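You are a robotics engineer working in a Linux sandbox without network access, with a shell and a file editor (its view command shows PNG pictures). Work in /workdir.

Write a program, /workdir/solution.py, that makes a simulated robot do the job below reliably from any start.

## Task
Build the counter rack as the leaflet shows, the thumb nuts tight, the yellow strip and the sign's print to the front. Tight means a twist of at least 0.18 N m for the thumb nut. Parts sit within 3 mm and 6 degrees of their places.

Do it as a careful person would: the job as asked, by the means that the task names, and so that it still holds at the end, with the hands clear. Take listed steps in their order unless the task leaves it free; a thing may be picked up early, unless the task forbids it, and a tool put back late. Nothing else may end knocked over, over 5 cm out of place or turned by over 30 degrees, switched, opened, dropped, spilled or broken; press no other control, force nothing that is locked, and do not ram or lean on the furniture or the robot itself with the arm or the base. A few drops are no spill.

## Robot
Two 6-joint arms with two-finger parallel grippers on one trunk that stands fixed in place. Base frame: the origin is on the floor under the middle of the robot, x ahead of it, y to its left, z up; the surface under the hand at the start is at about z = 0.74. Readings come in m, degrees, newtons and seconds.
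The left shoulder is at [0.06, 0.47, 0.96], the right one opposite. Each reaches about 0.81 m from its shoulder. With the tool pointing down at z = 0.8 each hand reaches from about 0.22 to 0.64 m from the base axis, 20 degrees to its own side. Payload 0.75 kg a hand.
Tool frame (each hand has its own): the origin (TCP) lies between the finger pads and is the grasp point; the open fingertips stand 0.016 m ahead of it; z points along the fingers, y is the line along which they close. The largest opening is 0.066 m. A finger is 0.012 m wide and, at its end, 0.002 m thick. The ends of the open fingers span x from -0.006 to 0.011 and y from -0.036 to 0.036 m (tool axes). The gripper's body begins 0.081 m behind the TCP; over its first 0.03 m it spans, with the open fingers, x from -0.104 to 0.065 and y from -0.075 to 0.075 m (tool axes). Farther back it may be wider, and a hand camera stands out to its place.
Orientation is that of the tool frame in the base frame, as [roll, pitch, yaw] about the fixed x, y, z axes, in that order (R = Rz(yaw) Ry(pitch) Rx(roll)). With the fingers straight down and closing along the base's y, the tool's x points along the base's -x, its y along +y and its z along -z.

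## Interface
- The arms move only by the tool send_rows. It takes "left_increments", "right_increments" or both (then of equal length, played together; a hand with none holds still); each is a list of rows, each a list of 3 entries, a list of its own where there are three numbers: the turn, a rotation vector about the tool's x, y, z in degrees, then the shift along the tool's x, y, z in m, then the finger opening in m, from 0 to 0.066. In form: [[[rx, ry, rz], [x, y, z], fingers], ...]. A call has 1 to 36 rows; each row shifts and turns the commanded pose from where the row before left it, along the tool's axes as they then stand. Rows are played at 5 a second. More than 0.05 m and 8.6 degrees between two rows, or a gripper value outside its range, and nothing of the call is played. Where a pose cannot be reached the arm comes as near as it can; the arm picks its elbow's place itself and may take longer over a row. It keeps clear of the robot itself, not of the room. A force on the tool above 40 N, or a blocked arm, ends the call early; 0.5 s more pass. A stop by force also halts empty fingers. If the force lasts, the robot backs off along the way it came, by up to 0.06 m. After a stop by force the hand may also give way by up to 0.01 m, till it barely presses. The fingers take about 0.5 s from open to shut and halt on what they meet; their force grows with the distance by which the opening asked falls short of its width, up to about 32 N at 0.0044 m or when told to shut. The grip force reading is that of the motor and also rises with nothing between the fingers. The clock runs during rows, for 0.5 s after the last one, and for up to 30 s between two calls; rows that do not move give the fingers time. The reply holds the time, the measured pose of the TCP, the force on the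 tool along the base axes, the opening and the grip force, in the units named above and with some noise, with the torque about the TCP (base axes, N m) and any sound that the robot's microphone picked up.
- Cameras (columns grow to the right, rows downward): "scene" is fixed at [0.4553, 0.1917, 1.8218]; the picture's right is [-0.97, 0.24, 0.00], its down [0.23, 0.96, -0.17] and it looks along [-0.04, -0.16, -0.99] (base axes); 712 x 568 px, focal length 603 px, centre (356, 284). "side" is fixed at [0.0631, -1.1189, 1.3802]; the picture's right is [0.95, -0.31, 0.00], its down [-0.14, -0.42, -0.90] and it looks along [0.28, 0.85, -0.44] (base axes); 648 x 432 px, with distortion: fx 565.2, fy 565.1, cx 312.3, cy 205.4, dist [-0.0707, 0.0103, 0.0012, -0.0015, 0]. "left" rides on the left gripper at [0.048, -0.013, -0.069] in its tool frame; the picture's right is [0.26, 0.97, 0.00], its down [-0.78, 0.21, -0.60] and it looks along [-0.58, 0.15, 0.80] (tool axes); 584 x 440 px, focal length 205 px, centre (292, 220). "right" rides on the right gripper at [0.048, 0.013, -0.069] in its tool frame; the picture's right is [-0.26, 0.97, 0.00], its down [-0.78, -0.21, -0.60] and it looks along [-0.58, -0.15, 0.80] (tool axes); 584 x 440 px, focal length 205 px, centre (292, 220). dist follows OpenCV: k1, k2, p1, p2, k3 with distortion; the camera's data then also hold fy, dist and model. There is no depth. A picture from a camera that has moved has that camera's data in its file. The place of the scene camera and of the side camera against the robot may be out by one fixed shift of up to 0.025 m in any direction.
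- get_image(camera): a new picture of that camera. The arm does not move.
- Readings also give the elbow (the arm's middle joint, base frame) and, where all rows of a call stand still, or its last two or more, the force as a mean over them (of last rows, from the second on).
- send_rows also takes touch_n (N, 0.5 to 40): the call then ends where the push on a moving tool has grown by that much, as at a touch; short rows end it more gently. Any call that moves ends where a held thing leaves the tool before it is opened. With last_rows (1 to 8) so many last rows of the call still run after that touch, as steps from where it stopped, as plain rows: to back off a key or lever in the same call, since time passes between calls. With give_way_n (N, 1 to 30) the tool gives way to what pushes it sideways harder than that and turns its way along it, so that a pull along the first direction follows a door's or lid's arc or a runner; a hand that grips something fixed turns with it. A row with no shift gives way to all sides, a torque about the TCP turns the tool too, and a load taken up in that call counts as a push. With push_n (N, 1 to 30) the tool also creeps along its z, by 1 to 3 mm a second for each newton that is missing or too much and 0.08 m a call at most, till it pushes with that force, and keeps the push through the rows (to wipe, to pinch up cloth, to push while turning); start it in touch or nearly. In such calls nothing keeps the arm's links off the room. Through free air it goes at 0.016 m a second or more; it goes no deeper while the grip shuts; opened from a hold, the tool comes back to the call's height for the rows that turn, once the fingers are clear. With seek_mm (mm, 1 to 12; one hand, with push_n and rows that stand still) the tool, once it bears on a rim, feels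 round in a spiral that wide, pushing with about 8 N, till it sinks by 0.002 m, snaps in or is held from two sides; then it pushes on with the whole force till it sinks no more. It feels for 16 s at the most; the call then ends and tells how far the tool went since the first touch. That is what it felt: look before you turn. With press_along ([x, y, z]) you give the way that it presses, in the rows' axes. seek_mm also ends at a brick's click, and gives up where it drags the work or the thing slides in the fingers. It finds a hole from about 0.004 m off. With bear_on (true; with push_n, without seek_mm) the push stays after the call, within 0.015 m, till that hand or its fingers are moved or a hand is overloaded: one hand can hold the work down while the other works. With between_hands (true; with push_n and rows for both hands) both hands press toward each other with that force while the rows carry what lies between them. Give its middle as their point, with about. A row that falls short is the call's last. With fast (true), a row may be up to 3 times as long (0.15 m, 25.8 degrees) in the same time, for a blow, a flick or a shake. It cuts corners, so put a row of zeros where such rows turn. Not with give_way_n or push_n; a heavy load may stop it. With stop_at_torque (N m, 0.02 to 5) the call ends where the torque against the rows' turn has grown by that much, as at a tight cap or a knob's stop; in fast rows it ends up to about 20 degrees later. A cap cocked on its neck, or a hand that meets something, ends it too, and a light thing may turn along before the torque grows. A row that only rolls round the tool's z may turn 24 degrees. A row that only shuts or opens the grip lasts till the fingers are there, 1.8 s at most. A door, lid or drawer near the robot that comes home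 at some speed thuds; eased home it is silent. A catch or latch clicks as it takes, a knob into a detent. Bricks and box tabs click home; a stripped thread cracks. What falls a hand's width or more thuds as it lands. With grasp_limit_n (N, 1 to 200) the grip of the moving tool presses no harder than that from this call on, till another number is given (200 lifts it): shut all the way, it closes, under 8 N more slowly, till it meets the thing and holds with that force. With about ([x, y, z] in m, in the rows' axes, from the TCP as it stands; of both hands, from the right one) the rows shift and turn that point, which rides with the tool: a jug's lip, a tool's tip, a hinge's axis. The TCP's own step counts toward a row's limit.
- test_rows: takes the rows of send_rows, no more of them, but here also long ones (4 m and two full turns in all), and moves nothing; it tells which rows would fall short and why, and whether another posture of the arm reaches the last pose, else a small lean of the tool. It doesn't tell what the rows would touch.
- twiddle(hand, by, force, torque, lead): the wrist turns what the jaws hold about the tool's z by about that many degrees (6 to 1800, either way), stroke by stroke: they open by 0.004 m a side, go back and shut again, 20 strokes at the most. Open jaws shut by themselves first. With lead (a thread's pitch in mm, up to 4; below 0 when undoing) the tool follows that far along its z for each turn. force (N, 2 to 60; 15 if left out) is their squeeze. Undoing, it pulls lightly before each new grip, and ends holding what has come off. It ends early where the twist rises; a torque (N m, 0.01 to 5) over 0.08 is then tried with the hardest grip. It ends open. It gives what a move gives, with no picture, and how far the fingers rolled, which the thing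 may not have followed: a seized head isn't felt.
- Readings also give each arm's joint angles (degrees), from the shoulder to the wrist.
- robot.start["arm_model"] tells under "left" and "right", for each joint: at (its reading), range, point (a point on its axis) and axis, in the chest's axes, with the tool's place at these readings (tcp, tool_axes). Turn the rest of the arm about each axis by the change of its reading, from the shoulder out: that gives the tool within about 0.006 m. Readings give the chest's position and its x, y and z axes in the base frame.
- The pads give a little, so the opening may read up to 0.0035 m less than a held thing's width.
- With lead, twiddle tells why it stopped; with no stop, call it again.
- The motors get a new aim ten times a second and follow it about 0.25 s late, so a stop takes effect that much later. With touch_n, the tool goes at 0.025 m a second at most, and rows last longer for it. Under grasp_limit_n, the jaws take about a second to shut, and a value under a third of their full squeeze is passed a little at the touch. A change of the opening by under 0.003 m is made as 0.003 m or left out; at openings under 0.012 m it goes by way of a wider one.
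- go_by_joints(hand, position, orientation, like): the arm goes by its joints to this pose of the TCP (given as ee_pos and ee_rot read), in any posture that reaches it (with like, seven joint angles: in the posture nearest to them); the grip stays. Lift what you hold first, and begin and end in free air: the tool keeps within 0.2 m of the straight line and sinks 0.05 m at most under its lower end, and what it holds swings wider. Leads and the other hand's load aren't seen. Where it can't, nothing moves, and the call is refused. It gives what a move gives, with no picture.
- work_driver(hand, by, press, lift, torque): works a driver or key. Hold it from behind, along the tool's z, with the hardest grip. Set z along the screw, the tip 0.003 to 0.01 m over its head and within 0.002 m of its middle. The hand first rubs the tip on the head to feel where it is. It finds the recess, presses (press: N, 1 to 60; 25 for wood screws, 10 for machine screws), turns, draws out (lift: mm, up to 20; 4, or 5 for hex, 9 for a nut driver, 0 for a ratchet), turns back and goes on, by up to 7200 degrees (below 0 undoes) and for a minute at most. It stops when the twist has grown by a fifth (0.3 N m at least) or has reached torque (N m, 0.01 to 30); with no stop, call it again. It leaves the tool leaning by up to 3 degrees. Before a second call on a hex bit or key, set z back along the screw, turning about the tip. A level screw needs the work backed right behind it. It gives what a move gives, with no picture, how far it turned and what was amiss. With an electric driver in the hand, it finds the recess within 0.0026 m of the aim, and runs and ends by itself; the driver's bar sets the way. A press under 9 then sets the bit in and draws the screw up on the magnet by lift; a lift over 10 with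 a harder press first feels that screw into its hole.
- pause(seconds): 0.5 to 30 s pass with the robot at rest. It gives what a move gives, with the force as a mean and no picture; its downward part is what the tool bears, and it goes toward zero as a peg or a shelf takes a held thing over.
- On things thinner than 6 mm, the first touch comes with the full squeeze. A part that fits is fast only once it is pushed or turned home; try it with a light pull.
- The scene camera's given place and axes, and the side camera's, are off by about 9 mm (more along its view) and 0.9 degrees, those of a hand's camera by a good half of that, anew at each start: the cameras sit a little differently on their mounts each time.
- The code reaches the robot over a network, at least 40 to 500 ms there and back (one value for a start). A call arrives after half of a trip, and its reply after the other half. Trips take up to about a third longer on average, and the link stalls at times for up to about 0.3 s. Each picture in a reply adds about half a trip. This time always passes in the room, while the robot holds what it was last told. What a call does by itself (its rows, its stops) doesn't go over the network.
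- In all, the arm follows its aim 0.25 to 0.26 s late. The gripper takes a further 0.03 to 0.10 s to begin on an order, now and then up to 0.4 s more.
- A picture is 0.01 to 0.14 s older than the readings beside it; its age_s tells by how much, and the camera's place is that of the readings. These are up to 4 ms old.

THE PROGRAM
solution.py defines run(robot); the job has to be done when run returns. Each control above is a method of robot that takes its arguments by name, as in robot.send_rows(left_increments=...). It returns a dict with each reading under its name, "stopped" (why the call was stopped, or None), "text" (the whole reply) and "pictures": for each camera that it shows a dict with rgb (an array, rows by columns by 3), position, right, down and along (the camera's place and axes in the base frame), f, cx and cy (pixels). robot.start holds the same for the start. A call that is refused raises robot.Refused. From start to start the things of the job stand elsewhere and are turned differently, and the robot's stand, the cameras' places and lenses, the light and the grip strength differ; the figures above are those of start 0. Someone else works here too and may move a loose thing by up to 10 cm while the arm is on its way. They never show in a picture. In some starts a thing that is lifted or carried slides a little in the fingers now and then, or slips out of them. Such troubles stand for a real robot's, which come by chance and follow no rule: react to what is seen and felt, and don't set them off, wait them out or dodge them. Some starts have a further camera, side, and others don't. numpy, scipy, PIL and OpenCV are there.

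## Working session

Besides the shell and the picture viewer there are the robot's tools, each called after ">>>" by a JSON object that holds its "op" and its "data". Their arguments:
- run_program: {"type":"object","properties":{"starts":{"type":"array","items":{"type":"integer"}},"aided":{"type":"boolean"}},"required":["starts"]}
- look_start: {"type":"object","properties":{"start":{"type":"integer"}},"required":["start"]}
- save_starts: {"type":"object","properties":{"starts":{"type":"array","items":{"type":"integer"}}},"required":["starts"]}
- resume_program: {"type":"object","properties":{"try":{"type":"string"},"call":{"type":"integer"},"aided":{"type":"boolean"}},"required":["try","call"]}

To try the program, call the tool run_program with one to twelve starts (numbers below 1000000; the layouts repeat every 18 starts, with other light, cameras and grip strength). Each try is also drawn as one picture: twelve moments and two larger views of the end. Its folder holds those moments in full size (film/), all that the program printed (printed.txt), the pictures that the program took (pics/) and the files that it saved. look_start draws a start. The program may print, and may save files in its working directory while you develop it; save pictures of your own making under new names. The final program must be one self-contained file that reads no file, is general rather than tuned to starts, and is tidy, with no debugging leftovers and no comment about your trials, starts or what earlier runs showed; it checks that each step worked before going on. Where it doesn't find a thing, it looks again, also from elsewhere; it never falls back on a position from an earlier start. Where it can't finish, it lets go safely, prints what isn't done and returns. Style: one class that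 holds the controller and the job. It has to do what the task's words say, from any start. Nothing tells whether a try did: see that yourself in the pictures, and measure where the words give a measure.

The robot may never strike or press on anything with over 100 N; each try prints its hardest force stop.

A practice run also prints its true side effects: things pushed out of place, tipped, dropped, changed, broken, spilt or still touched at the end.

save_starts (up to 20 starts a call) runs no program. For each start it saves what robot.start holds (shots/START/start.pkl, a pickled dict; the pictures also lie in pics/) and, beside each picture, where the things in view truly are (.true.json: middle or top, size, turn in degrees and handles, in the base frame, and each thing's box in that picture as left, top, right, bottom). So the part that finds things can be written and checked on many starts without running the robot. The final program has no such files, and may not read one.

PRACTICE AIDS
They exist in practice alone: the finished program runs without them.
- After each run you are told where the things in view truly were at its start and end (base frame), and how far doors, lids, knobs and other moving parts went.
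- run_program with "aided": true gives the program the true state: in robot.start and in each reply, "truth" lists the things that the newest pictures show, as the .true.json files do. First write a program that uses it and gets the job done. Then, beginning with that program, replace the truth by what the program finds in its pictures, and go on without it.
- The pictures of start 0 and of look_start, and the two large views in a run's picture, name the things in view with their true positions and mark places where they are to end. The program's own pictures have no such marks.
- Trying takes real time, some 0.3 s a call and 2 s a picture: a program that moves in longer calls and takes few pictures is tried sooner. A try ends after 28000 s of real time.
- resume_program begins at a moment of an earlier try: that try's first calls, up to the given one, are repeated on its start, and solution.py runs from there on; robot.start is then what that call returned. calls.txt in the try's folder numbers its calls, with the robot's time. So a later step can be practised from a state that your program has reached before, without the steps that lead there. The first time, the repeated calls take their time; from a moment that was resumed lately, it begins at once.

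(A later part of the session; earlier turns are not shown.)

```bash
cd /workdir/src; cat p5_control.py
```

```text
class RackBuilder:
    """Controls both arms, measures with the cameras and does the job."""

    def __init__(self, robot):
        self.robot = robot
        self.reading = robot.start
        self.parts = []
        self.arms = {}
        for hand in HANDS:
            self.arms[hand] = SimpleNamespace(grip=OPEN, offset=np.zeros(6), rated_mount=None, mount=None,
                                              held=None, hold=None)
            self.lose_aim(hand)

    # ---------------------------------------------------------------- readings

    def read_pose(self, hand):
        rotation = Rotation.from_euler("xyz", self.reading[hand + "_ee_rot"], degrees=True)
        return pose(self.reading[hand + "_ee_pos"], rotation.as_matrix())

    def read_joints(self, hand):
        return backward(hand, self.read_pose(hand))

    def joints(self, hand):
        return self.read_joints(hand) + self.arms[hand].offset

    def tool(self, hand):
        return forward(hand, self.joints(hand))

    def opening(self, hand):
        return self.reading[hand + "_opening"]

    # ---------------------------------------------------------------- moving

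    def rows_to(self, hand, aim, pieces):
        """Rows that take the commanded pose to these joint aims, rounded as the robot rounds them."""
        arm, rows = self.arms[hand], []
        for left in range(pieces, 0, -1):
            step = to_twist(inverse(arm.command) @ forward(hand, aim)) / left
            turning, shifting = np.round(step[3:] / DEG, 2), np.round(step[:3], 4)
            rows.append([turning.tolist(), shifting.tolist(), arm.grip])
            arm.command = arm.command @ from_twist(np.r_[shifting, turning * DEG])
        arm.aim = np.array(aim)
        return rows

    def play(self, aims, rest=0, **options):
        """Sends one or both arms through lists of joint aims; tells whether all rows were played."""
        rows = {hand + "_increments": [] for hand in aims}
        for targets in zip(*aims.values()):
            steps = np.array([to_twist(inverse(self.arms[hand].command) @ forward(hand, aim))
                              for hand, aim in zip(aims, targets)])
            pieces = 1 + int(max(norm(steps[:, :3]).max() / 0.049, norm(steps[:, 3:]).max() / (8.4 * DEG)))
            for hand, aim in zip(aims, targets):
                rows[hand + "_increments"] += self.rows_to(hand, aim, pieces)
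        for hand in aims:
            rows[hand + "_increments"] += [[[0, 0, 0], [0, 0, 0], self.arms[hand].grip]] * rest
        for first in range(0, max(map(len, rows.values())), 36):
            self.reading = self.robot.send_rows(**{key: part[first:first + 36] for key, part in rows.items()},
                                                **options)
            if self.reading["stopped"] or any("out of reach" in key for key in self.reading):
                for hand in aims:
                    self.lose_aim(hand)
                return False
        return True

    def lose_aim(self, hand):
        """After a call that left the commanded pose unknown, takes it to be where the arm rests."""
        arm = self.arms[hand]
        arm.goal, arm.way, arm.bias, arm.aim_known = self.joints(hand), np.zeros(6), np.zeros(6), False
        arm.aim = self.aim_for(hand, arm.goal)
        arm.command = forward(hand, arm.aim)

    def regain_aim(self, hand):
        """Lets the robot's own planner take up the aim, which makes the commanded pose known again."""
        arm = self.arms[hand]
        angles = Rotation.from_matrix(arm.command[:3, :3]).as_euler("xyz", degrees=True)
        self.reading = self.robot.go_by_joints(hand=hand, position=arm.command[:3, 3].tolist(),
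                                               orientation=angles.tolist())
        arm.aim_known = not self.reading["stopped"]

    def aim_for(self, hand, q):
        arm = self.arms[hand]
        return q - arm.offset + lag(q, arm.way) + arm.bias

    def aims_along(self, paths, speed):
        """Aims for paths of true joint angles, easing in and out and leading each joint by its friction."""
        effort = 1e-9
        for hand, path in paths.items():
            tools = [forward(hand, q) for q in path]
            steps = np.array([to_twist(inverse(a) @ b) for a, b in zip(tools, tools[1:])])
            effort = np.maximum(effort, np.maximum(norm(steps[:, :3]) / (0.2 * speed), norm(steps[:, 3:]) / (8 * DEG)))
        done = np.r_[0, np.cumsum(effort)]
        count = int(done[-1]) + 3
        pace = np.minimum(1, np.minimum(np.arange(1, count + 1) / 2, np.arange(count, 0, -1) / 3))
        aims = {hand: [] for hand in paths}
        for hand, path in paths.items():
            arm = self.arms[hand]
            for mark in np.cumsum(pace) / pace.sum() * done[-1]:
                q = np.array([np.interp(mark, done, column) for column in np.transpose(path)])
                arm.way = np.clip(arm.way + (q - arm.goal) / (0.06 * DEG), -1, 1)
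                arm.goal = q
                aims[hand].append(self.aim_for(hand, q))
        return aims

    def follow(self, paths, speed=0.2, rest=1, **options):
        return self.play(self.aims_along(paths, speed), rest, **options)

    def planned(self, hand):
        """The pose that the tool was last sent to."""
        return forward(hand, self.arms[hand].goal)

    def straight(self, hand, goal):
        start = self.planned(hand)
        count = 2 + int(norm(to_twist(inverse(start) @ goal) * [1, 1, 1, 0.15, 0.15, 0.15]) / 0.01)
        return [backward(hand, blend(start, goal, share)) for share in np.linspace(0, 1, count)]

    def move(self, hand, goal, speed=0.08, **options):
        return self.follow({hand: self.straight(hand, goal)}, speed, **options)

    def settle(self, hand, goal, point=PINCH, across=0.7 * MM, angle=0.8 * DEG):
        """Brings a point of the tool frame to where the goal has it.

        The joints stick, so small nudges don't work. The arm backs off upwards and comes again with
        every joint turning, which repeats well, and takes the last miss into account.
        """
        arm, q = self.arms[hand], backward(hand, goal)
        weights = 1 / np.array([across, across, 2 * MM, angle, angle, angle])
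        rates = jacobian(hand, q, apply(goal, point)) * weights[:, None]
        run = q - backward(hand, self.raised(hand, goal, goal[2, 3] + 0.008))
        limit = (3 if arm.held else 1.2) * DEG

        def miss(target):
            tool = self.tool(hand)
            return np.r_[apply(target, point) - apply(tool, point), to_twist(target @ inverse(tool))[3:]] * weights

        for attempt in range(6):
            error = miss(goal)
            if max(norm(error[:2]), abs(error[2]), norm(error[3:])) < 1 + 0.15 * attempt:
                if norm(q - arm.goal) > 1e-6:
                    arm.bias, arm.goal = arm.bias + arm.goal - q, q
                return True
            way = np.where(np.abs(run) > 0.1 * DEG, np.sign(run), np.where(arm.way < 0, -1, 1))
            step = np.linalg.solve(rates.T @ rates + np.eye(6) / DEG ** 2, rates.T @ miss(self.planned(hand)))
            arm.bias = np.clip(arm.bias + (0.9 if attempt < 2 else 0.6) * step * (arm.way == way), -limit, limit)
            start = q - way * np.maximum(np.abs(run), 0.45 * DEG)
            aims = [aim for leg in ([arm.goal, start], [start, q]) for aim in self.aims_along({hand: leg}, 0.03)[hand]]
            if not self.play({hand: aims}, rest=2):
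                break
        return False

    def press(self, hand, force, point=PINCH, steps=4):
        """Leads the joints by as much as makes this force at a point of the tool frame, then lets up."""
        arm, q = self.arms[hand], self.joints(hand)
        lead = jacobian(hand, q, apply(forward(hand, q), point))[:3].T @ force / STIFFNESS
        full = q - arm.offset + lag(q, np.clip(lead / (0.3 * DEG), -1, 1)) + arm.bias + lead
        return self.play({hand: np.linspace(arm.aim, full, steps + 1)[1:]}, rest=2)

    def relax(self, hand):
        """Takes the aim back to where the arm stands, so that it presses no more."""
        arm = self.arms[hand]
        arm.goal, arm.way = self.joints(hand), np.zeros(6)
        self.play({hand: np.linspace(arm.aim, self.aim_for(hand, arm.goal), 4)[1:]})

    def set_grip(self, hand, opening, **options):
        self.arms[hand].grip = float(np.clip(opening, 0, OPEN))
        self.play({hand: [self.arms[hand].aim]}, rest=1, **options)

    # ---------------------------------------------------------------- keeping clear

    def obstacles(self, hand, ignore=()):
        solids = [box((0.6, 0, TABLE - 0.05), (0.45, 1, 0.05))]
        for part in self.parts:
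            if part is not self.arms[hand].held and not any(part is other for other in ignore):
                solids += moved(part.place, part.solids)
        return solids + moved(self.tool(OTHER[hand]), HAND_SOLIDS)

    def clearances(self, hand, tools, opening, ignore=(), loaded=True):
        """How far the hand, with what it holds, is from everything else at each of these poses."""
        arm, points = self.arms[hand], hand_points(opening)
        if arm.held and loaded:
            points = np.vstack([points, apply(arm.hold, arm.held.points)])
        swept = np.vstack([apply(tool, points) for tool in tools])
        return distances(swept, self.obstacles(hand, ignore)).reshape(len(tools), -1).min(1)

    def raised(self, hand, tool, height):
        """The pose lifted to a height and drawn towards the shoulder as far as the reach demands."""
        lifted = shift(z=max(0, height - tool[2, 3])) @ tool
        wrist = to_wrist(hand, lifted)
        reach = max(REACH - 0.01, norm(to_wrist(hand, tool)))
        excess = norm(wrist[:2]) - np.sqrt(max(reach ** 2 - wrist[2] ** 2, 0.01))
        return shift(*(-max(excess, 0) * unit(wrist[:2]))) @ lifted

    def route(self, hand, start, goal, height):
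        up, down = ([backward(hand, self.raised(hand, tool, z))
                     for z in np.linspace(tool[2, 3], height, 1 + max(0, int((height - tool[2, 3]) / 0.01)))]
                    for tool in (start, goal))
        count = 2 + int(np.abs(up[-1] - down[-1]).max() / (3 * DEG))
        return up + list(np.linspace(up[-1], down[-1], count)) + down[::-1]

    def travel(self, hand, goal, grip=None, speed=0.2, rest=2):
        """Goes to a pose through free air by the lowest route that keeps clear of everything known."""
        arm, start = self.arms[hand], self.planned(hand)
        opening = max(self.opening(hand), grip or 0)
        routes = []
        for height in np.r_[0, np.arange(min(start[2, 3], goal[2, 3]) + 0.02, 1.12, 0.02)]:
            path = self.route(hand, start, goal, height)
            tools = np.array([forward(hand, q) for q in path])
            gaps = self.clearances(hand, tools, opening)
            # Near its ends a route may pass closer to things, as far as the ends themselves do.
            needed = np.min([gaps[end] - 3 * MM + 0.4 * norm(tools[:, :2, 3] - tools[end, :2, 3])
                             + 0.04 * norm(tools[:, :3, 0] - tools[end, :3, 0]) for end in (0, -1)], 0)
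            routes.append(((gaps - np.minimum(needed, 0.025)).min(), path))
            if routes[-1][0] >= 0:
                break
        margin, path = max(routes, key=lambda route: route[0])
        if margin < -0.012:
            raise RuntimeError("the %s hand has no clear way" % hand)
        if not arm.aim_known:
            self.regain_aim(hand)
        if not arm.held:
            arm.bias = np.zeros(6)
        arm.grip = arm.grip if grip is None else grip
        if not self.follow({hand: path}, speed, rest):
            raise RuntimeError("the %s arm was stopped on its way" % hand)

    def park(self, hand):
        self.travel(hand, pointing(hand, (0.28, 0.68 * SIDE[hand], 1.05), np.pi), rest=0)

    # ---------------------------------------------------------------- seeing

    def picture(self, camera):
        return self.robot.get_image(camera=camera)["pictures"][camera]

    def look(self, hand):
        """A view from a hand's camera, with the camera and the tool at their true poses."""
        arm, picture = self.arms[hand], self.picture(hand)
        if arm.rated_mount is None:
            arm.mount = arm.rated_mount = inverse(self.read_pose(hand)) @ camera_pose(picture)
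        joints = backward(hand, camera_pose(picture) @ inverse(arm.rated_mount))
        tool = forward(hand, joints + arm.offset)
        view = make_view(picture, tool @ arm.mount)
        view.hand, view.joints, view.tool, view.opening = hand, joints, tool, self.opening(hand)
        mask_fingers(view, tool, view.opening)
        return view

    def screens(self, hand, *ignore):
        """The solids that may hide something from a hand's camera."""
        for holder, arm in self.arms.items():
            if arm.held:
                arm.held.place = self.tool(holder) @ arm.hold
        return moved(self.tool(OTHER[hand]), HAND_SOLIDS) + [
            solid for part in self.parts if not any(part is other for other in ignore)
            for solid in moved(part.place, part.solids)]

    def vantage(self, hand, points, span, yaw=0, lean=0, ignore=()):
        """A clear pose from which the hand's camera sees all the points above its fingers.

        It comes as near as it can to this distance, heading (from the shoulder's side) and lean, in degrees.
        """
        points = np.reshape(points, (-1, 3))
        centre, screens = points.mean(0), self.screens(hand, *ignore)
        inward = heading(SHOULDER[hand] - centre)
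        options = grid((0, 0.03, 0.06, 0.1), (0, 30, -30, 60, -60, 90, -90, 180), np.arange(0, 80, 8),
                       (0, 20, -20, 40, -40, 65, -65))
        costs = np.abs(options - [0, 0, lean, 0]) @ [30, 1 / 40, 1 / 12, 1 / 45]
        for farther, spin, tilt, swing in options[np.argsort(costs, kind="stable")]:
            spot = LENS + (span + farther) * np.array([-0.16, 0, 1])
            tool = (pose(centre) @ turn(2, inward + swing * DEG) @ turn(1, tilt * DEG)
                    @ turn(2, (yaw + spin - swing) * DEG) @ turn(0, np.pi) @ pose(-spot))
            x, y, z = (apply(inverse(tool), points) - LENS).T
            if ((x < 0.14 * z) & (x > -0.5 * z) & (np.abs(y) < 0.6 * z)).all() and reachable(hand, tool, REACH - 0.012):
                if not hidden(points, apply(tool, LENS), screens).any() and self.clearances(hand, [tool], OPEN) > 0.025:
                    return tool
        raise RuntimeError("the %s hand can't get a view" % hand)

    def find_mount(self, hand, views):
        """Finds from the fingers' outline how the camera sits on the hand."""
        arm = self.arms[hand]
        for view in views:
            view.camera, view.free, view.slopes = arm.rated_mount, np.ones_like(view.free), {}
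        outline, basis = (lambda eye: finger_outline(views[0].opening)), spread(np.eye(4), arm.rated_mount, 5, 0.35)
        start = seek(views, outline, np.eye(4), basis, scales=(10, 7, 5, 3, 2, 1.5))
        found = fit(views, outline, np.eye(4), basis, start=start)
        if found.share < 0.6:
            raise RuntimeError("the %s fingers aren't seen" % hand)
        arm.mount = inverse(found.place) @ arm.rated_mount
        arm.fingers = (arm.mount, found.information / len(views))

    def solve_offsets(self, base, sightings):
        """Fits joint offsets, camera mounts and the base's place to views of the base; gives the misfits."""
        def root(information, floor):
            return np.linalg.inv(np.linalg.cholesky(np.linalg.inv(information + np.eye(6)) + floor @ floor.T))

        def unpack(x):
            for i, hand in enumerate(HANDS):
                arm = self.arms[hand]
                arm.offset = x[12 * i:12 * i + 6]
                if arm.rated_mount is not None:
                    arm.mount = arm.rated_mount @ from_twist(x[12 * i + 6:12 * i + 12])
            base.place = shift(*x[24:27]) @ first @ turn(2, x[27])

        def residuals(x):
            unpack(x)
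            terms = [weight @ to_twist(inverse(seen) @ inverse(forward(hand, q + self.arms[hand].offset)
                                                               @ self.arms[hand].mount) @ base.place)
                     for (hand, q, seen, _), weight in zip(sightings, weights)]
            terms += [weight @ to_twist(self.arms[hand].fingers[0] @ inverse(self.arms[hand].mount))
                      for hand, weight in finger_weights.items()]
            return np.r_[np.ravel(terms), x / scale]

        first = level(base.place, TABLE)
        scale = np.r_[np.tile(np.r_[[1.5 * DEG] * 6, [5 * MM] * 3, [0.35 * DEG] * 3], 2), 0.02, 0.02, 0.001, 0.1]
        weights = [root(information, spread(seen, np.eye(4), 0.5, 0.1)) for _, _, seen, information in sightings]
        finger_weights = {hand: root(self.arms[hand].fingers[1], spread(np.eye(4), np.eye(4), 0.3, 0.15))
                          for hand in {sighting[0] for sighting in sightings}}
        solution = least_squares(residuals, np.zeros(28), x_scale=scale, loss="soft_l1", f_scale=2)
        return norm(residuals(solution.x)[:6 * len(sightings)].reshape(-1, 6))

    def calibrate(self, base):
        """Views the base from several sides with each hand to learn where the hands truly are."""
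        sightings = []
        for hand in HANDS:
            for k, (roll, span, tilt) in enumerate(((0, 0.27, 0), (70, 0.22, 0), (140, 0.25, 16), (-90, 0.24, 8))):
                self.travel(hand, self.vantage(hand, base.place[:3, 3], span, SIDE[hand] * roll, tilt, [base]), OPEN)
                view = self.look(hand)
                if k == 0:
                    self.find_mount(hand, [view])
                    view.camera, view.slopes = view.tool @ self.arms[hand].mount, {}
                    mask_fingers(view, view.tool, view.opening)
                doubt = (10, 2.2) if k == 0 else (5, 1.2)
                basis = np.hstack([spread(base.place, view.camera, *doubt),
                                   spread(base.place, base.place, (doubt[0], doubt[0], 0), (0, 0, doubt[1]))])
                found = locate([view], base.outline, base.place, basis, self.screens(hand, base))
                if found.share > 0.45 and found.count > 80:
                    sightings.append((hand, view.joints, inverse(view.camera) @ found.place, found.information))
                    self.solve_offsets(base, sightings)
                    self.arms[hand].goal = self.joints(hand)
            self.park(hand)
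```

```bash
cd /workdir/src; cat p6_hands.py hook.py x3.py x4.py; cat lib.py
```

```text
    # ---------------------------------------------------------------- handling

    def find(self, part, view, doubt, swivel):
        """Fits a resting part, which may be this far off (mm and degrees), to a view."""
        basis = spread(part.place, pose(part.place[:3, 3]), (doubt, doubt, 1), (0.2, 0.2, swivel))
        if part.kind in ("base", "pan"):
            basis = combined(basis, spread(part.place, view.camera, 1, 0.3))
        members = [member for _, member in getattr(part, "members", [(None, part)])]
        found = locate([view], part.outline, part.place, basis, self.screens(view.hand, *members))
        found.seen = found.count >= 15 and found.share >= 0.45
        if not found.seen:
            found.place, found.doubt = part.place, basis
        return found

    def sight(self, part, view, doubt=6.0, swivel=2.0):
        """Measures a resting part; tells whether it was seen."""
        found = self.find(part, view, doubt, swivel)
        part.place = found.place
        return found.seen

    def stance(self, hand, place, grip, opening, rise, spins=(0.0,), ignore=()):
        """The best clear tool pose that grips a part at this place and can rise from it, with its cost."""
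        best = np.inf, None
        for spin in spins:
            tools = [shift(z=z) @ place @ turn(2, spin) @ grip for z in (0, rise / 2, rise)]
            q = backward(hand, tools[0])
            cost = 0.3 * (q[5] / np.pi) ** 2 + 0.3 * q[3] ** 2
            if cost < best[0] and all(reachable(hand, tool) for tool in tools):
                gap = self.clearances(hand, tools[:2], opening, ignore, loaded=False).min()
                cost += 30 * max(0, 0.015 - gap)
                if gap > 2 * MM and cost < best[0]:
                    best = cost, tools[0]
        return best

    def choose_grip(self, hand, part, seat, rise):
        """The grip that suits both the part's present place and its seat."""
        style, best = STYLES[part.kind], (np.inf, None, None)
        for cost, grip in sorted(style.grips, key=lambda option: option[0]):
            if cost >= best[0]:
                break
            put = self.stance(hand, seat, grip, style.opening, rise, style.spins, [part])
            if put[1] is not None:
                take = self.stance(hand, part.place, grip, style.opening, style.lift, style.spins, [part])
                if cost + put[0] + take[0] < best[0]:
                    best = cost + put[0] + take[0], take[1], put[1] @ inverse(grip), grip
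        if best[1] is None:
            raise RuntimeError("the %s hand has no grip for the %s" % (hand, part.kind))
        return best[1:]

    def pick(self, hand, part, tool, grip):
        """Takes a part with this grip and lifts it."""
        arm, style = self.arms[hand], STYLES[part.kind]
        part.place = tool @ inverse(grip)
        self.travel(hand, self.raised(hand, tool, tool[2, 3] + style.hover), style.opening)
        if not self.sight(part, self.look(hand), 4, style.swivel):
            raise RuntimeError("the %s isn't there" % part.kind)
        tool = part.place @ grip
        self.move(hand, shift(z=0.012) @ tool)
        self.settle(hand, shift(z=0.012) @ tool, across=MM)
        self.move(hand, shift(z=-style.dip) @ tool, 0.04)
        before = self.tool(hand)
        self.set_grip(hand, 0)
        local = inverse(before) @ part.place
        arm.held, arm.hold = part, shift(y=-apply(local, apply(grip, PINCH))[1]) @ local
        self.move(hand, shift(z=style.lift) @ self.planned(hand), 0.05)

    def check_hold(self, hand, view, wide=1.0):
        """Measures with the hand's own camera how the held part sits in the fingers."""
        arm = self.arms[hand]
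        guess = view.tool @ arm.hold
        basis = wide * spread(guess, view.tool @ pose(PINCH), *STYLES[arm.held.kind].play)
        found = locate([view], arm.held.outline, guess, basis, self.screens(hand, arm.held))
        found.seen = found.count >= 15 and found.share >= 0.4
        if not found.seen:
            found.place, found.doubt = guess, basis
        arm.hold = inverse(view.tool) @ found.place
        return found

    def measure(self, hand, target, watched):
        """Measures the held part against its target, with the other hand's camera too if that watches."""
        arm, view = self.arms[hand], self.look(hand)
        there, held = self.find(target, view, 2, 0.6), self.check_hold(hand, view)
        target.place = there.place
        if watched:
            view = self.look(OTHER[hand])
            reference = self.find(target, view, 3, 1)
            if reference.seen:
                guess = reference.place @ inverse(there.place) @ held.place
                across = adjoint(held.place, there.place)
                basis = combined(held.doubt, across @ there.doubt, across @ reference.doubt,
                                 spread(guess, guess, 0.5, 0.2))
                found = locate([view], arm.held.outline, guess, basis, self.screens(view.hand, arm.held))
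                if found.count >= 15 and found.share >= 0.35:
                    target.place = held.place @ inverse(found.place) @ reference.place
                    return True
        return held.seen

    def let_go(self, hand, rise):
        arm = self.arms[hand]
        self.relax(hand)
        arm.held.place = self.tool(hand) @ arm.hold
        opening, arm.held = STYLES[arm.held.kind].opening, None
        self.set_grip(hand, opening)
        self.move(hand, self.raised(hand, self.planned(hand), self.planned(hand)[2, 3] + rise))

import pickle, time, os
np.set_printoptions(precision=4, suppress=True, linewidth=170)
NAMES={'rack base':'base','top pan':'pan','rack post':'post','thumb nut':'nut','wire guard':'guard','price sign':'sign','post board':'post board','sign board':'sign board'}
def tw(M): t=to_twist(M); return np.r_[t[:3]*1e3,t[3:]/DEG].round(1)
class Spy:
    def __init__(s,robot): s.r=robot; s.start=robot.start; s.Refused=robot.Refused; s.n=0; s.calls=[]; s.truth=robot.start.get('truth')
    def __getattr__(s,name):
        def call(**kw):
            s.n+=1
            try: r=getattr(s.r,name)(**kw)
            except s.Refused as e:
                s.log('REFUSED',name,e); raise
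            if r.get('truth'): s.truth=r['truth']
            s.calls.append((s.n,name,kw,{k:v for k,v in r.items() if k not in('pictures',)}))
            if r.get('stopped'): s.log('STOP',name,r['stopped'])
            ex=[k for k in r if not k.startswith(('left_','right_','chest')) and k not in('t','stopped','text','pictures','truth','taken') and 'allow' not in k and not k.startswith('stop')]
            if ex: s.log('EXTRA',name,str({k:r[k] for k in ex})[:300])
            return r
        return call
    def log(s,*a):
        with open('log.txt','a') as f: print('[%d]'%s.n,*a,file=f)
DEV=[None]; _locate=locate
def locate(views,outline,place,basis,solids=()):
    f=_locate(views,outline,place,basis,solids); s=DEV[0]; name=outline.__name__.replace('_outline','')
    if s.tag!='cal':
        s.log('  fit',views[0].__dict__.get('hand'),name,f.count,round(f.share,2),'strain',round(f.strain,1),tw(inverse(place)@f.place),'sd',(norm(f.doubt[:3])*1e3).round(1))
        for v in views: s.draw(v,[(outline,f.place)],name,solids)
    return f
class Dev(RackBuilder):
    def __init__(s,robot):
        super().__init__(Spy(robot)); s.views=[]; s.tag=''; s.log=s.robot.log; DEV[0]=s
    def look(s,hand):
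        v=super().look(hand)
        s.views.append(dict(n=s.robot.n,hand=hand,tag=s.tag,camera=v.camera,tool=v.tool,joints=v.joints,opening=v.opening,focal=v.focal,centre=v.centre,
            parts=[(p.kind,p.place.copy()) for p in s.parts],hold={h:(a.held.kind,a.hold.copy()) if a.held else None for h,a in s.arms.items()},tools={h:s.tool(h) for h in HANDS},truth=s.robot.truth))
        v.n=s.robot.n
        return v
    def settle(s,hand,goal,point=PINCH,**kw):
        n=s.robot.n; e0=apply(s.tool(hand),point)-apply(goal,point); ok=super().settle(hand,goal,point,**kw)
        s.log('settle',hand,ok,s.robot.n-n,(e0*1e3).round(1),'->',((apply(s.tool(hand),point)-apply(goal,point))*1e3).round(1),tw(s.tool(hand)@inverse(goal))[3:]); return ok
    def draw(s,view,items,name,solids=()):
        im=cv2.resize((255*(view.rgb[...,::-1]/255.)**.7).astype(np.uint8),None,fx=2,fy=2,interpolation=cv2.INTER_CUBIC)
        for outline,place in items:
            _,px,_=edges_in(view,outline,place,solids)
            for u in px[in_sight(view,px)]: cv2.circle(im,tuple((((u+.5)*2-.5)*16).round().astype(int)),14,(0,255,0),-1,cv2.LINE_AA,4)
        cv2.imwrite('v%03d_%s.jpg'%(getattr(view,'n',0),name.replace(' ','')),im)
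    def true(s,kind,near=None):
        T=[t for t in s.robot.truth or [] if NAMES.get(t['name'])==kind]
        if near is not None: T=sorted(T,key=lambda t:norm(np.array(t['centre'][:2])-near[:2]))[:1]
        return [(t['centre'],t.get('yaw'),t.get('tilt'),t.get('foot_top_z')) for t in T]
    def state(s,hand,note=''):
        r=s.reading; s.log(note,hand,'tcp',s.tool(hand)[:3,3],'F',r.get(hand+'_mean force',r[hand+'_wrist_force']),'T',r[hand+'_wrist_torque'],'open',r[hand+'_opening'],r[hand+'_gripper_force'],'lag',((s.arms[hand].aim-s.read_joints(hand))/DEG).round(1))
    def true_parts(s,truth=None):
        out=[]
        for t in truth or s.robot.truth:
            k=NAMES.get(t['name'])
            if k: out.append(make_part(k,shift(t['centre'][0],t['centre'][1],t['centre'][2]-t['size'][2]/2 if k in('post','nut','guard','sign') else TABLE)@turn(2,t.get('yaw',0)*DEG)))
        return out
    def of(s,kind): return [p for p in s.parts if p.kind==kind]
    def checkpoint(s,name):
        st={k:v for k,v in s.__dict__.items() if k not in('robot','reading','views','log')}
        for p in s.parts: p.outline=None
        pickle.dump(st,open('ck_%s.pkl'%name,'wb'))
        for p in s.parts: p.outline=KINDS[p.kind][0]
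        s.log('CHECKPOINT',name)
    def restore(s,path):
        s.__dict__.update(pickle.load(open(path,'rb')))
        for p in s.parts:
            q=make_part(p.kind,p.place); p.outline,p.solids,p.points=q.outline,q.solids,q.points
    def dump(s):
        pickle.dump(s.views,open('views.pkl','wb')); pickle.dump(s.robot.calls,open('calls.pkl','wb'))
def run(robot):
    d=Dev(robot); t=time.time()
    try: experiment(d)
    except Exception:
        import traceback; print(traceback.format_exc()[-900:])
    finally: d.dump(); print('real',round(time.time()-t),'cpu',round(time.process_time()),'calls',d.robot.n)
def begin(s):
    for h in HANDS: s.park(h)
    s.picture('scene'); s.parts=s.true_parts(); s.truth0=s.robot.truth
    c=np.mean([p.place[:3,3] for p in s.of('post')],0)
    s.parts.append(make_part('leaflet',shift(c[0]+0.265,c[1]+0.285,TABLE)@turn(2,-np.pi/2)))
    if not s.of('post board'):
        P=s.of('post'); d=P[-1].place[:3,3]-P[0].place[:3,3]; d=d if d[1]<0 else -d
        s.parts.append(make_part('post board',shift(c[0],c[1],TABLE)@turn(2,heading(d))@shift(y=-.045)))
    if not s.of('sign board'): s.parts.append(make_part('sign board',s.of('guard')[0].place@shift(0,.025,-.01)))
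    base=s.of('base')[0]; true=base.place.copy(); s.tag='cal'
    s.calibrate(base)
    print('base err',tw(inverse(true)@base.place))
    for h in HANDS: print(h,(s.arms[h].offset/DEG).round(2),tw(inverse(s.arms[h].rated_mount)@s.arms[h].mount))
    s.checkpoint('cal')
    return base
def put(s,h,part,target,local,entry,eye=None,depth=.012):
    a=s.arms[h]; s.tag=part.kind
    tool,seat,grip=s.choose_grip(h,part,target.place@local,entry+.012); local=inverse(target.place)@seat
    s.log('grip',part.kind,'lean',np.arccos(-tool[2,2]).round(2)/DEG,(backward(h,tool)/DEG).round(),(backward(h,seat@grip)/DEG).round())
    s.pick(h,part,tool,grip); s.state(h,'lifted'); s.check_hold(h,[s.look(h)])
    at=lambda z:target.place@local@shift(z=z)@inverse(a.hold)
    s.travel(h,s.raised(h,at(entry+.012),at(entry+.025)[2,3])); s.settle(h,s.planned(h),across=2*MM)
    for attempt in range(3):
        v=s.look(h); s.sight(target,v,3,1); views=[v]
        if eye and attempt==0: eye()
        s.check_hold(h,views)
        s.move(h,at(entry+.004)); s.settle(h,at(entry+.004),a.hold[:3,3]); s.look(h)
        if eye: s.look(OTHER[h])
        s.move(h,at(entry-depth),0.04,rest=2); s.state(h,'down')
        rel=tw(inverse(target.place@local)@s.tool(h)@a.hold); s.log('rel',rel,'entry',entry*1e3)
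        if rel[2]<entry*1e3-4: break
        s.move(h,at(entry+.02))
    else: raise RuntimeError('not in')
    s.move(h,at(-.003),.03,rest=2)
    for F in (0,6,12,20,28) if part.kind!='pan' else (0,):
        if F: s.press(h,-F*UP,apply(inverse(s.tool(h)),apply(s.tool(h),PINCH)))
        s.state(h,'press %d'%F); s.log('   rel',tw(inverse(target.place@local)@s.tool(h)@a.hold),s.true(part.kind,(target.place@local)[:3,3]))
    s.relax(h); s.log('   relaxed',tw(inverse(target.place@local)@s.tool(h)@a.hold))
    if part.kind!='pan':
        s.press(h,6*UP); s.state(h,'pull'); s.log('   pulled',tw(inverse(target.place@local)@s.tool(h)@a.hold)); s.press(h,-15*UP)
    s.let_go(h,.05); s.look(h); s.log('   true',s.true(part.kind,(target.place@local)[:3,3]),s.true('base')); part.place=target.place@local
def experiment(s):
    base=begin(s)
    def eye():
        p=apply(base.place,(0,-.068,.05)); s.travel('right',s.vantage('right',p,.2,[heading(SHOULDER['right']-p)],30*DEG),OPEN); s.look('right')
    put(s,'left',s.of('guard')[0],base,shift(0,-.068,PLATE),PEG_TOP-PLATE,eye); s.park('left'); s.checkpoint('guard')
    posts=sorted(s.of('post'),key=lambda p:-p.place[1,3])
    for post,(x,y) in zip(posts,SOCKETS): put(s,'right',post,base,shift(x,y,PLATE),SOCKET_TOP-PLATE)
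    s.park('right'); s.picture('scene'); s.checkpoint('posts')
def put(s,h,part,target,local,entry,watch=None,depth=.012):
    a=s.arms[h]; s.tag=part.kind
    tool,seat,grip=s.choose_grip(h,part,target.place@local,entry+.012); local=inverse(target.place)@seat
    s.log('grip',part.kind,'lean',round(np.arccos(-tool[2,2])/DEG),(backward(h,tool)/DEG).round(),(backward(h,seat@grip)/DEG).round())
    s.pick(h,part,tool,grip); s.state(h,'lifted'); s.check_hold(h,s.look(h),1.5); s.log('true',s.true(part.kind,s.tool(h)[:3,3])); s.reading=s.robot.pause(seconds=5); s.check_hold(h,s.look(h)); s.state(h,'5 s'); s.log('true',s.true(part.kind,s.tool(h)[:3,3]))
    at=lambda z:target.place@local@shift(z=z)@inverse(a.hold)
    s.travel(h,s.raised(h,at(entry+.012),at(entry+.018)[2,3])); s.settle(h,s.planned(h),across=2*MM); s.state(h,'over')
    if watch: s.travel(OTHER[h],s.vantage(OTHER[h],apply(target.place,watch[0]),*watch[1:],ignore=[part]),OPEN)
    for attempt in range(3):
        s.measure(h,target,bool(watch))
        for k in range(3):
            s.move(h,at(entry+.004)); s.settle(h,at(entry+.004),a.hold[:3,3]); s.measure(h,target,bool(watch))
            rel=tw(inverse(target.place@local)@s.tool(h)@a.hold); s.log('hover rel',rel,s.true(part.kind,s.tool(h)[:3,3]))
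            if norm(rel[:2])<1 and abs(rel[5])<(.4 if part.kind=='pan' else 9): break
        s.move(h,shift(z=-.004-depth)@s.planned(h),0.04,rest=2); s.state(h,'down'); s.measure(h,target,bool(watch))
        rel=tw(inverse(target.place@local)@s.tool(h)@a.hold); s.log('rel',rel,'entry',entry*1e3,s.true(part.kind,s.tool(h)[:3,3]))
        if rel[2]<entry*1e3-4 or part.kind=='nut': break
        s.move(h,at(entry+.012))
    else: raise RuntimeError('not in')
    return local
def experiment(s):
    s.restore('/workdir/runs/009_start4/ck_posts.pkl'); base=s.of('base')[0]
    for p in s.of('post')+s.of('guard'): p.place=shift(z=.002)@p.place
    h='left'
    rack=joined(base,s.of('post')); pan=s.of('pan')[0]
    local=put(s,h,pan,rack,shift(z=SEAT+POST_SHOULDER),.014,([(.125,.08,.016),(.125,-.08,.016),(.125,.08,.19),(.125,-.08,.19)],.2,0,40),.009)
    s.move(h,rack.place@local@shift(z=-.002)@inverse(s.arms[h].hold),.03,rest=2); s.state(h,'seated'); s.let_go(h,.04); s.measure
    s.sight(pan,s.look('right'),3,1); s.log(tw(inverse(rack.place)@pan.place),s.true('pan'),s.true('post'))
    s.park('left'); s.park('right'); s.checkpoint('pan')
import glob,pickle,json,time,sys
for _f in sorted(glob.glob('/workdir/src/p[0-4]_*.py')): exec(open(_f).read())
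np.set_printoptions(precision=4, suppress=True, linewidth=170)
def read_pose(r,h): return pose(r[h+'_ee_pos'],Rotation.from_euler('xyz',r[h+'_ee_rot'],degrees=True).as_matrix())
def tw(M): t=to_twist(M); return np.r_[t[:3]*1e3,t[3:]/DEG].round(2)
def draw(view,items,sc=2,box=None,gamma=1,solids=()):
    im=(255*(view.rgb[...,::-1]/255.)**gamma).astype(np.uint8)
    im=cv2.resize(im,None,fx=sc,fy=sc,interpolation=cv2.INTER_CUBIC)
    for k,(outline,place) in enumerate(items):
        s,px,n=edges_in(view,outline,place,solids); ok=in_sight(view,px)
        col=[(0,255,0),(255,0,255),(0,255,255),(255,255,0)][k%4]
        for u in px[ok]: cv2.circle(im,tuple((((u+.5)*sc-.5)*16).round().astype(int)),14,col,-1,cv2.LINE_AA,4)
    if box is not None: im=im[max(0,int(box[1]*sc)):int(box[3]*sc),max(0,int(box[0]*sc)):int(box[2]*sc)]
    return im
def sheet(ims,cols,out='/workdir/tmp/a.png'):
    h=max(i.shape[0] for i in ims); w=max(i.shape[1] for i in ims)
    ims=[cv2.copyMakeBorder(i,0,h-i.shape[0],0,w-i.shape[1],0) for i in ims]
    while len(ims)%cols: ims.append(np.zeros_like(ims[0]))
    cv2.imwrite(out,np.vstack([np.hstack(ims[i:i+cols]) for i in range(0,len(ims),cols)]))
def shape_fit(obs,make,par,free,widths=(4,3,3,2,2,1.5,1.5,1.5),prior=0.004):
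    """obs: list of dict(view,key,extra); poses: shared by key -> (place,basis). make(par,extra)->outline"""
    obs,poses=obs; par=dict(par); keys=list(poses); st={k:np.zeros(poses[k][1].shape[1]) for k in keys}
    off={};n=len(free)
    for k in keys: off[k]=n; n+=len(st[k])
    p0=dict(par)
    for w in widths:
        H=np.eye(n); g=np.zeros(n); H[:len(free),:len(free)]/=prior**2; g[:len(free)]=[(p0[f]-par[f])/prior**2 for f in free]
        for k in keys: g[off[k]:off[k]+len(st[k])]=-st[k]
        stats=[]
        for o in obs:
            v=o['view']; place,B=poses[o['key']]; cur=place@from_twist(B@st[o['key']]); eye=apply(inverse(cur),v.camera[:3,3])
            S,vis=make(par,o.get('extra'),eye)
            s,px,nn=edges_in(v,lambda e:S,cur); ok=in_sight(v,px)&vis
            if not ok.any(): stats.append((0,0)); continue
            d,stg=find_edges(v,px[ok],nn[ok],s[ok,9:],w); J=[]
            f=lambda M,S_:((project(v,apply(M,S_[ok,:3]))-px[ok])*nn[ok]).sum(1)
            for fr in free:
                p2=dict(par); p2[fr]+=1e-6; J.append(f(cur,make(p2,o.get('extra'),eye)[0])/1e-6)
            for c in B.T: J.append(f(cur@from_twist(c*1e-4),S)/1e-4)
            J=np.array(J).T; ns=max(.35,w/4); W=np.clip(stg/.06,0,1)**2/(ns*(1+(d/ns)**2))**2
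            ix=np.r_[np.arange(len(free)),off[o['key']]+np.arange(B.shape[1])].astype(int)
            H[np.ix_(ix,ix)]+=J.T@(J*W[:,None]); g[ix]+=J.T@(W*d); stats.append((int(ok.sum()),int(((abs(d)<.8)&(stg>.025)).sum())))
        x=np.linalg.solve(H,g)
        for i,fr in enumerate(free): par[fr]+=x[i]
        for k in keys: st[k]+=x[off[k]:off[k]+len(st[k])]
    sd=np.sqrt(np.diag(np.linalg.inv(H)))
    print(' '.join('%s=%.2f(%.2f)'%(f,par[f]*1e3,sd[i]*1e3) for i,f in enumerate(free)))
    return par,{k:poses[k][0]@from_twist(poses[k][1]@st[k]) for k in keys},stats
def trace(run,hand,a,b):
    C=pickle.load(open(f'/workdir/runs/{run}/calls.pkl','rb')); cmd=None; out=[]
    for n,name,kw,r in C:
        if name=='go_by_joints' and kw['hand']==hand: cmd=pose(kw['position'],Rotation.from_euler('xyz',kw['orientation'],degrees=True).as_matrix())
        if name=='send_rows' and hand+'_increments' in kw and cmd is not None:
            for w,t,g in kw[hand+'_increments']: cmd=cmd@from_twist(np.r_[t,np.array(w)*DEG])
        if name!='get_image' and a<=n<=b: out.append((n,backward(hand,cmd)/DEG,backward(hand,read_pose(r,hand))/DEG,r))
    return out
def load_views(run,mask=True):
    V=pickle.load(open(f'/workdir/runs/{run}/views.pkl','rb'))
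    files=sorted(f for f in glob.glob(f'/workdir/runs/{run}/pics/*.png') if ('_left' in f or '_right' in f) and '/000_' not in f)
    files=files[len(files)-len(V):] if len(files)>=len(V) else files
    out=[]
    for d,f in zip(V,files):
        assert d['hand'] in f,(d['hand'],f)
        rgb=cv2.imread(f)[...,::-1]
        v=make_view(dict(rgb=rgb,f=d['focal'],cx=d['centre'][0]+.5,cy=d['centre'][1]+.5),d['camera'])
        v.__dict__.update({k:d[k] for k in d if k not in('camera','focal','centre')}); v.file=f
        if mask: mask_fingers(v,v.tool,v.opening)
        out.append(v)
    return out
```

```bash
cd /workdir/runs/011_start4; cut -c1-230 log.txt | head -70; ls | head -50
```

```text
[0] grip pan lean 0 [-24.  11. 151.   0.  18.  69.] [-60.  18.  97.  -0.  65.  28.]
[2]   fit left pan 135 0.86 strain 3.3 [ 2.1  0.2 -3.8 -0.9 -0.1  0.2] sd [0.3 0.1 0.2]
[5] settle left True 2 [-2.5 -2.8 -0.8] -> [ 0.1  0.2 -0.5] [-0.5 -0.1 -0.1]
[6] STOP send_rows stopped in row 5 (left hand): the force on the tool passed its limit at 46 N (the readings are from after the stop); the commanded pose is now the measured one
[8] lifted left tcp [0.2512 0.3834 0.8041] F [-0.8, 0.8, -13.1] T [-0.13, 0.11, 0.04] open 0.0039 27.3 lag [-0.2 -2.3 -1.   0.2  0.4 -0.4]
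[9]   fit left pan 12 0.8 strain 1.6 [ 1.1  4.  13.4  9.5  0.1 -0.8] sd [3.2 0.4 6.7]
[9] true [([0.331, 0.383, 0.78], -94.0, 10, [0.755, 0.804])]
[11]   fit left pan 13 0.87 strain 2.4 [ 1.4  3.9 13.1  9.3  0.1 -1.1] sd [2.2 0.3 4.5]
[11] 5 s left tcp [0.2527 0.3826 0.8048] F [0.56, -0.08, -12.13] T [-0.1, 0.12, 0.09] open 0.0039 26.6 lag [-0.1 -2.2 -0.8  0.1  0.3 -0.3]
[11] true [([0.332, 0.382, 0.781], -94.0, 10, [0.757, 0.805])]
[14] settle left True 1 [-0.2  0.6 -5.4] -> [-0.5  0.4 -0. ] [-0.1  0.1  0.1]
[14] over left tcp [0.2696 0.1047 0.9345] F [1.43, -0.63, 0.66] T [0.18, 0.52, 0.08] open 0.0039 27.0 lag [-0.2 -0.5 -0.1  0.4 -0.2 -0.1]
[16]   fit left outline 49 0.84 strain 0.5 [-0.1  0.4  0.6  0.1 -0.  -0. ] sd [0.5 0.2 1.2]
[16]   fit left pan 13 0.87 strain 2.3 [ 1.   3.8 12.8  9.1  0.1 -0.8] sd [2.2 0.3 4.5]
[17]   fit right outline 208 0.64 strain 2.0 [ 2.8 -0.1 -2.1  0.4 -0.6 -0.4] sd [0.4 0.2 0.7]
[17]   fit right pan 151 0.69 strain 2.6 [ -0.8   0.4 -13.9  -7.9   0.4  -0.5] sd [0.6 0.3 0.4]
[20] settle left True 2 [-1.7  0.6 -2.3] -> [-0.4 -0.5  0.6] [-0.1  0.1 -0.2]
[21]   fit left outline 7 0.18 strain 0.9 [ 0.1 -1.6 -0.1 -0.1 -0.  -0.4] sd [2.2 0.8 1.5]
[21]   fit left pan 13 0.87 strain 2.4 [ 0.9  4.  13.2  9.4  0.1 -0.7] sd [2.2 0.3 4.5]
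[22]   fit right outline 25 0.1 strain 0.4 [-0.4  0.7 -0.4 -0.   0.   0.1] sd [1.2 1.3 1.7]
[22] hover rel [ 0.5 -0.4 18.6 -0.1 -0.1 -0.1] [([0.352, 0.108, 0.908], -89.0, 2, [0.894, 0.923])]
[23] down left tcp [0.2668 0.1018 0.9138] F [1.37, -1.68, 2.86] T [-0.02, 0.4, 0.08] open 0.0028 27.1 lag [ 0.  -0.4  0.   0.4 -0.4  0.1]
[24]   fit left outline 13 0.39 strain 0.5 [ 0.  -1.1 -0.1 -0.1 -0.  -0.1] sd [2.6 0.5 1.5]
[24]   fit left pan 10 0.83 strain 1.8 [ 1.5  2.7  9.2  6.5  0.2 -1.1] sd [2.2 0.4 4.5]
[25]   fit right outline 58 0.23 strain 3.4 [ 5.  -9.1 -2.3 -0.3 -0.5 -1.3] sd [0.8 0.5 1.3]
[25] rel [ 1.4 -1.5  8.5  0.4 -0.3 -0.1] entry 14.0 [([0.351, 0.107, 0.909], -89.0, 7, [0.886, 0.932])]
[26] seated left tcp [0.2704 0.1033 0.9059] F [-1.18, 0.64, 2.27] T [0.43, 0.4, 0.14] open 0.0028 27.0 lag [ 0.2 -0.5 -0.   0.3 -0.6  0.2]
[30]   fit right pan 93 0.33 strain 1.3 [ 1.1  0.2  0.3 -0.1  0.  -1.1] sd [1.  0.2 0.5]
[30] [ -0.5   1.2 140.    0.5   0.2  -0.2] [([0.356, 0.108, 0.899], -88.0, 4, [0.88, 0.918])] [([0.398, 0.208, 0.825], 30.0, 0, [0.756, 0.894]), ([0.302, 0.204, 0.825], 87.0, 0, [0.756, 0.894]), ([0.405, 0.017, 0.825], -97.0, 0, [
[32] CHECKPOINT pan
calls.pkl
calls.txt
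ck_pan.pkl
film
film.png
log.txt
pics
printed.txt
solution.py
v002_pan.jpg
v009_pan.jpg
v011_pan.jpg
v016_outline.jpg
v016_pan.jpg
v017_outline.jpg
v017_pan.jpg
v021_outline.jpg
v021_pan.jpg
v022_outline.jpg
v024_outline.jpg
v024_pan.jpg
v025_outline.jpg
v030_pan.jpg
views.pkl
```

View /workdir/runs/011_start4/film.png

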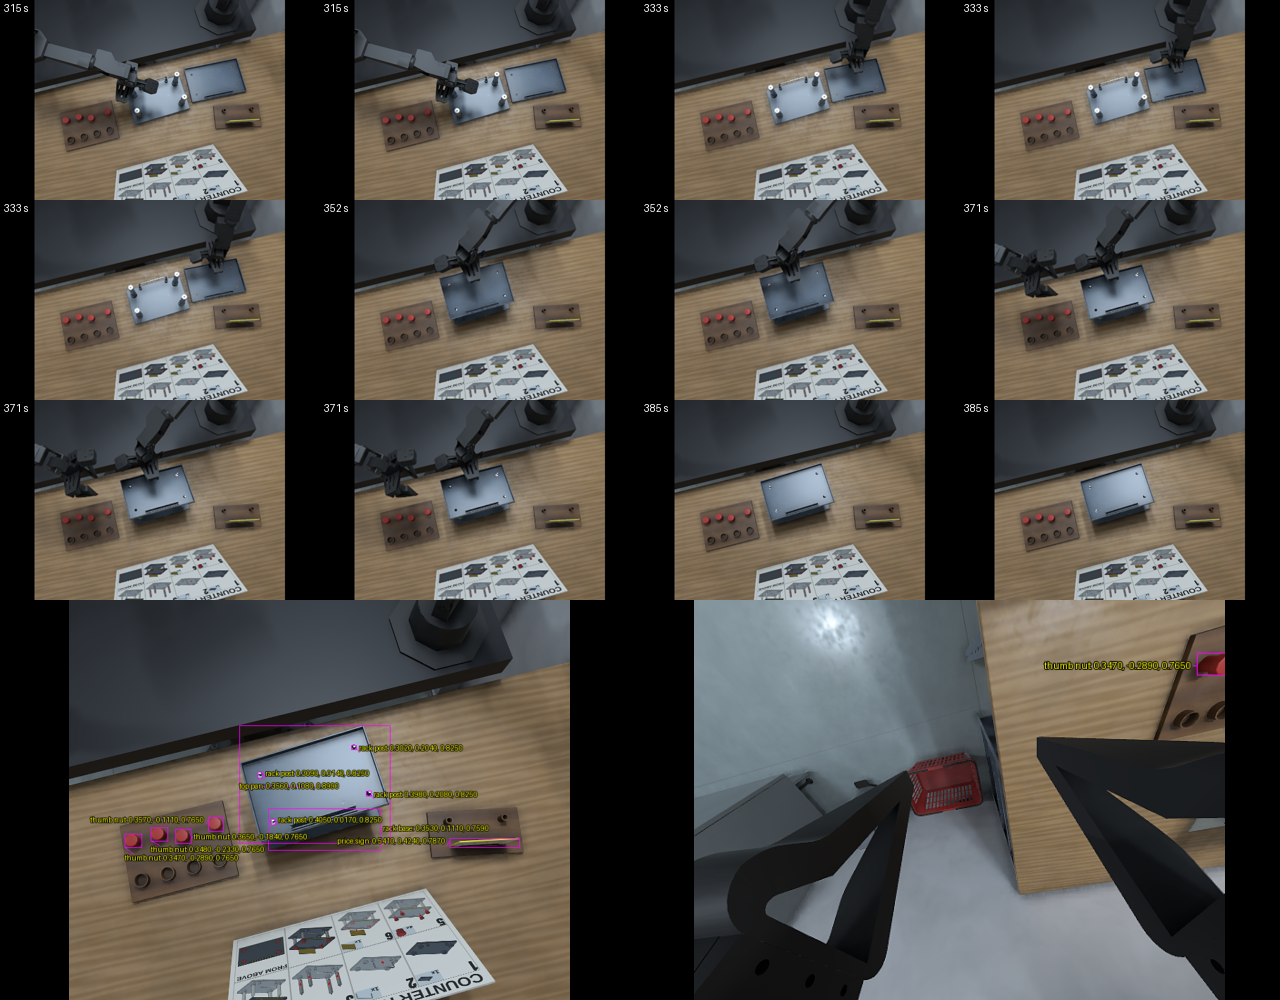

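```bash
cd /workdir/runs/011_start4; cat ../../tools_m.py; python3 -c "
import cv2,numpy as np
fs=['v016_outline','v017_pan','v021_outline','v022_outline','v025_outline','v030_pan']
ims=[cv2.resize(cv2.imread(f+'.jpg'),None,fx=.7,fy=.7,interpolation=cv2.INTER_AREA) for f in fs]
cv2.imwrite('/workdir/tmp/a.png',np.vstack([np.hstack(ims[i:i+2]) for i in (0,2,4)]))"
```

```text
import cv2, numpy as np, sys
# montage: out cols scale files...
out=sys.argv[1]; cols=int(sys.argv[2]); sc=float(sys.argv[3]); ims=[]
for f in sys.argv[4:]:
    box=None
    if '@' in f: f,b=f.split('@'); box=[int(x) for x in b.split(',')]
    im=cv2.imread(f)
    if box: im=im[box[1]:box[3],box[0]:box[2]]
    im=cv2.resize(im,None,fx=sc,fy=sc,interpolation=cv2.INTER_CUBIC if sc>1 else cv2.INTER_AREA)
    cv2.putText(im,f.split('/')[-1][:-4],(4,14),0,0.5,(0,255,255),1)
    ims.append(im)
h=max(i.shape[0] for i in ims); w=max(i.shape[1] for i in ims)
ims=[cv2.copyMakeBorder(i,0,h-i.shape[0],0,w-i.shape[1],0) for i in ims]
while len(ims)%cols: ims.append(np.zeros_like(ims[0]))
cv2.imwrite(out,np.vstack([np.hstack(ims[i:i+cols]) for i in range(0,len(ims),cols)]))
```

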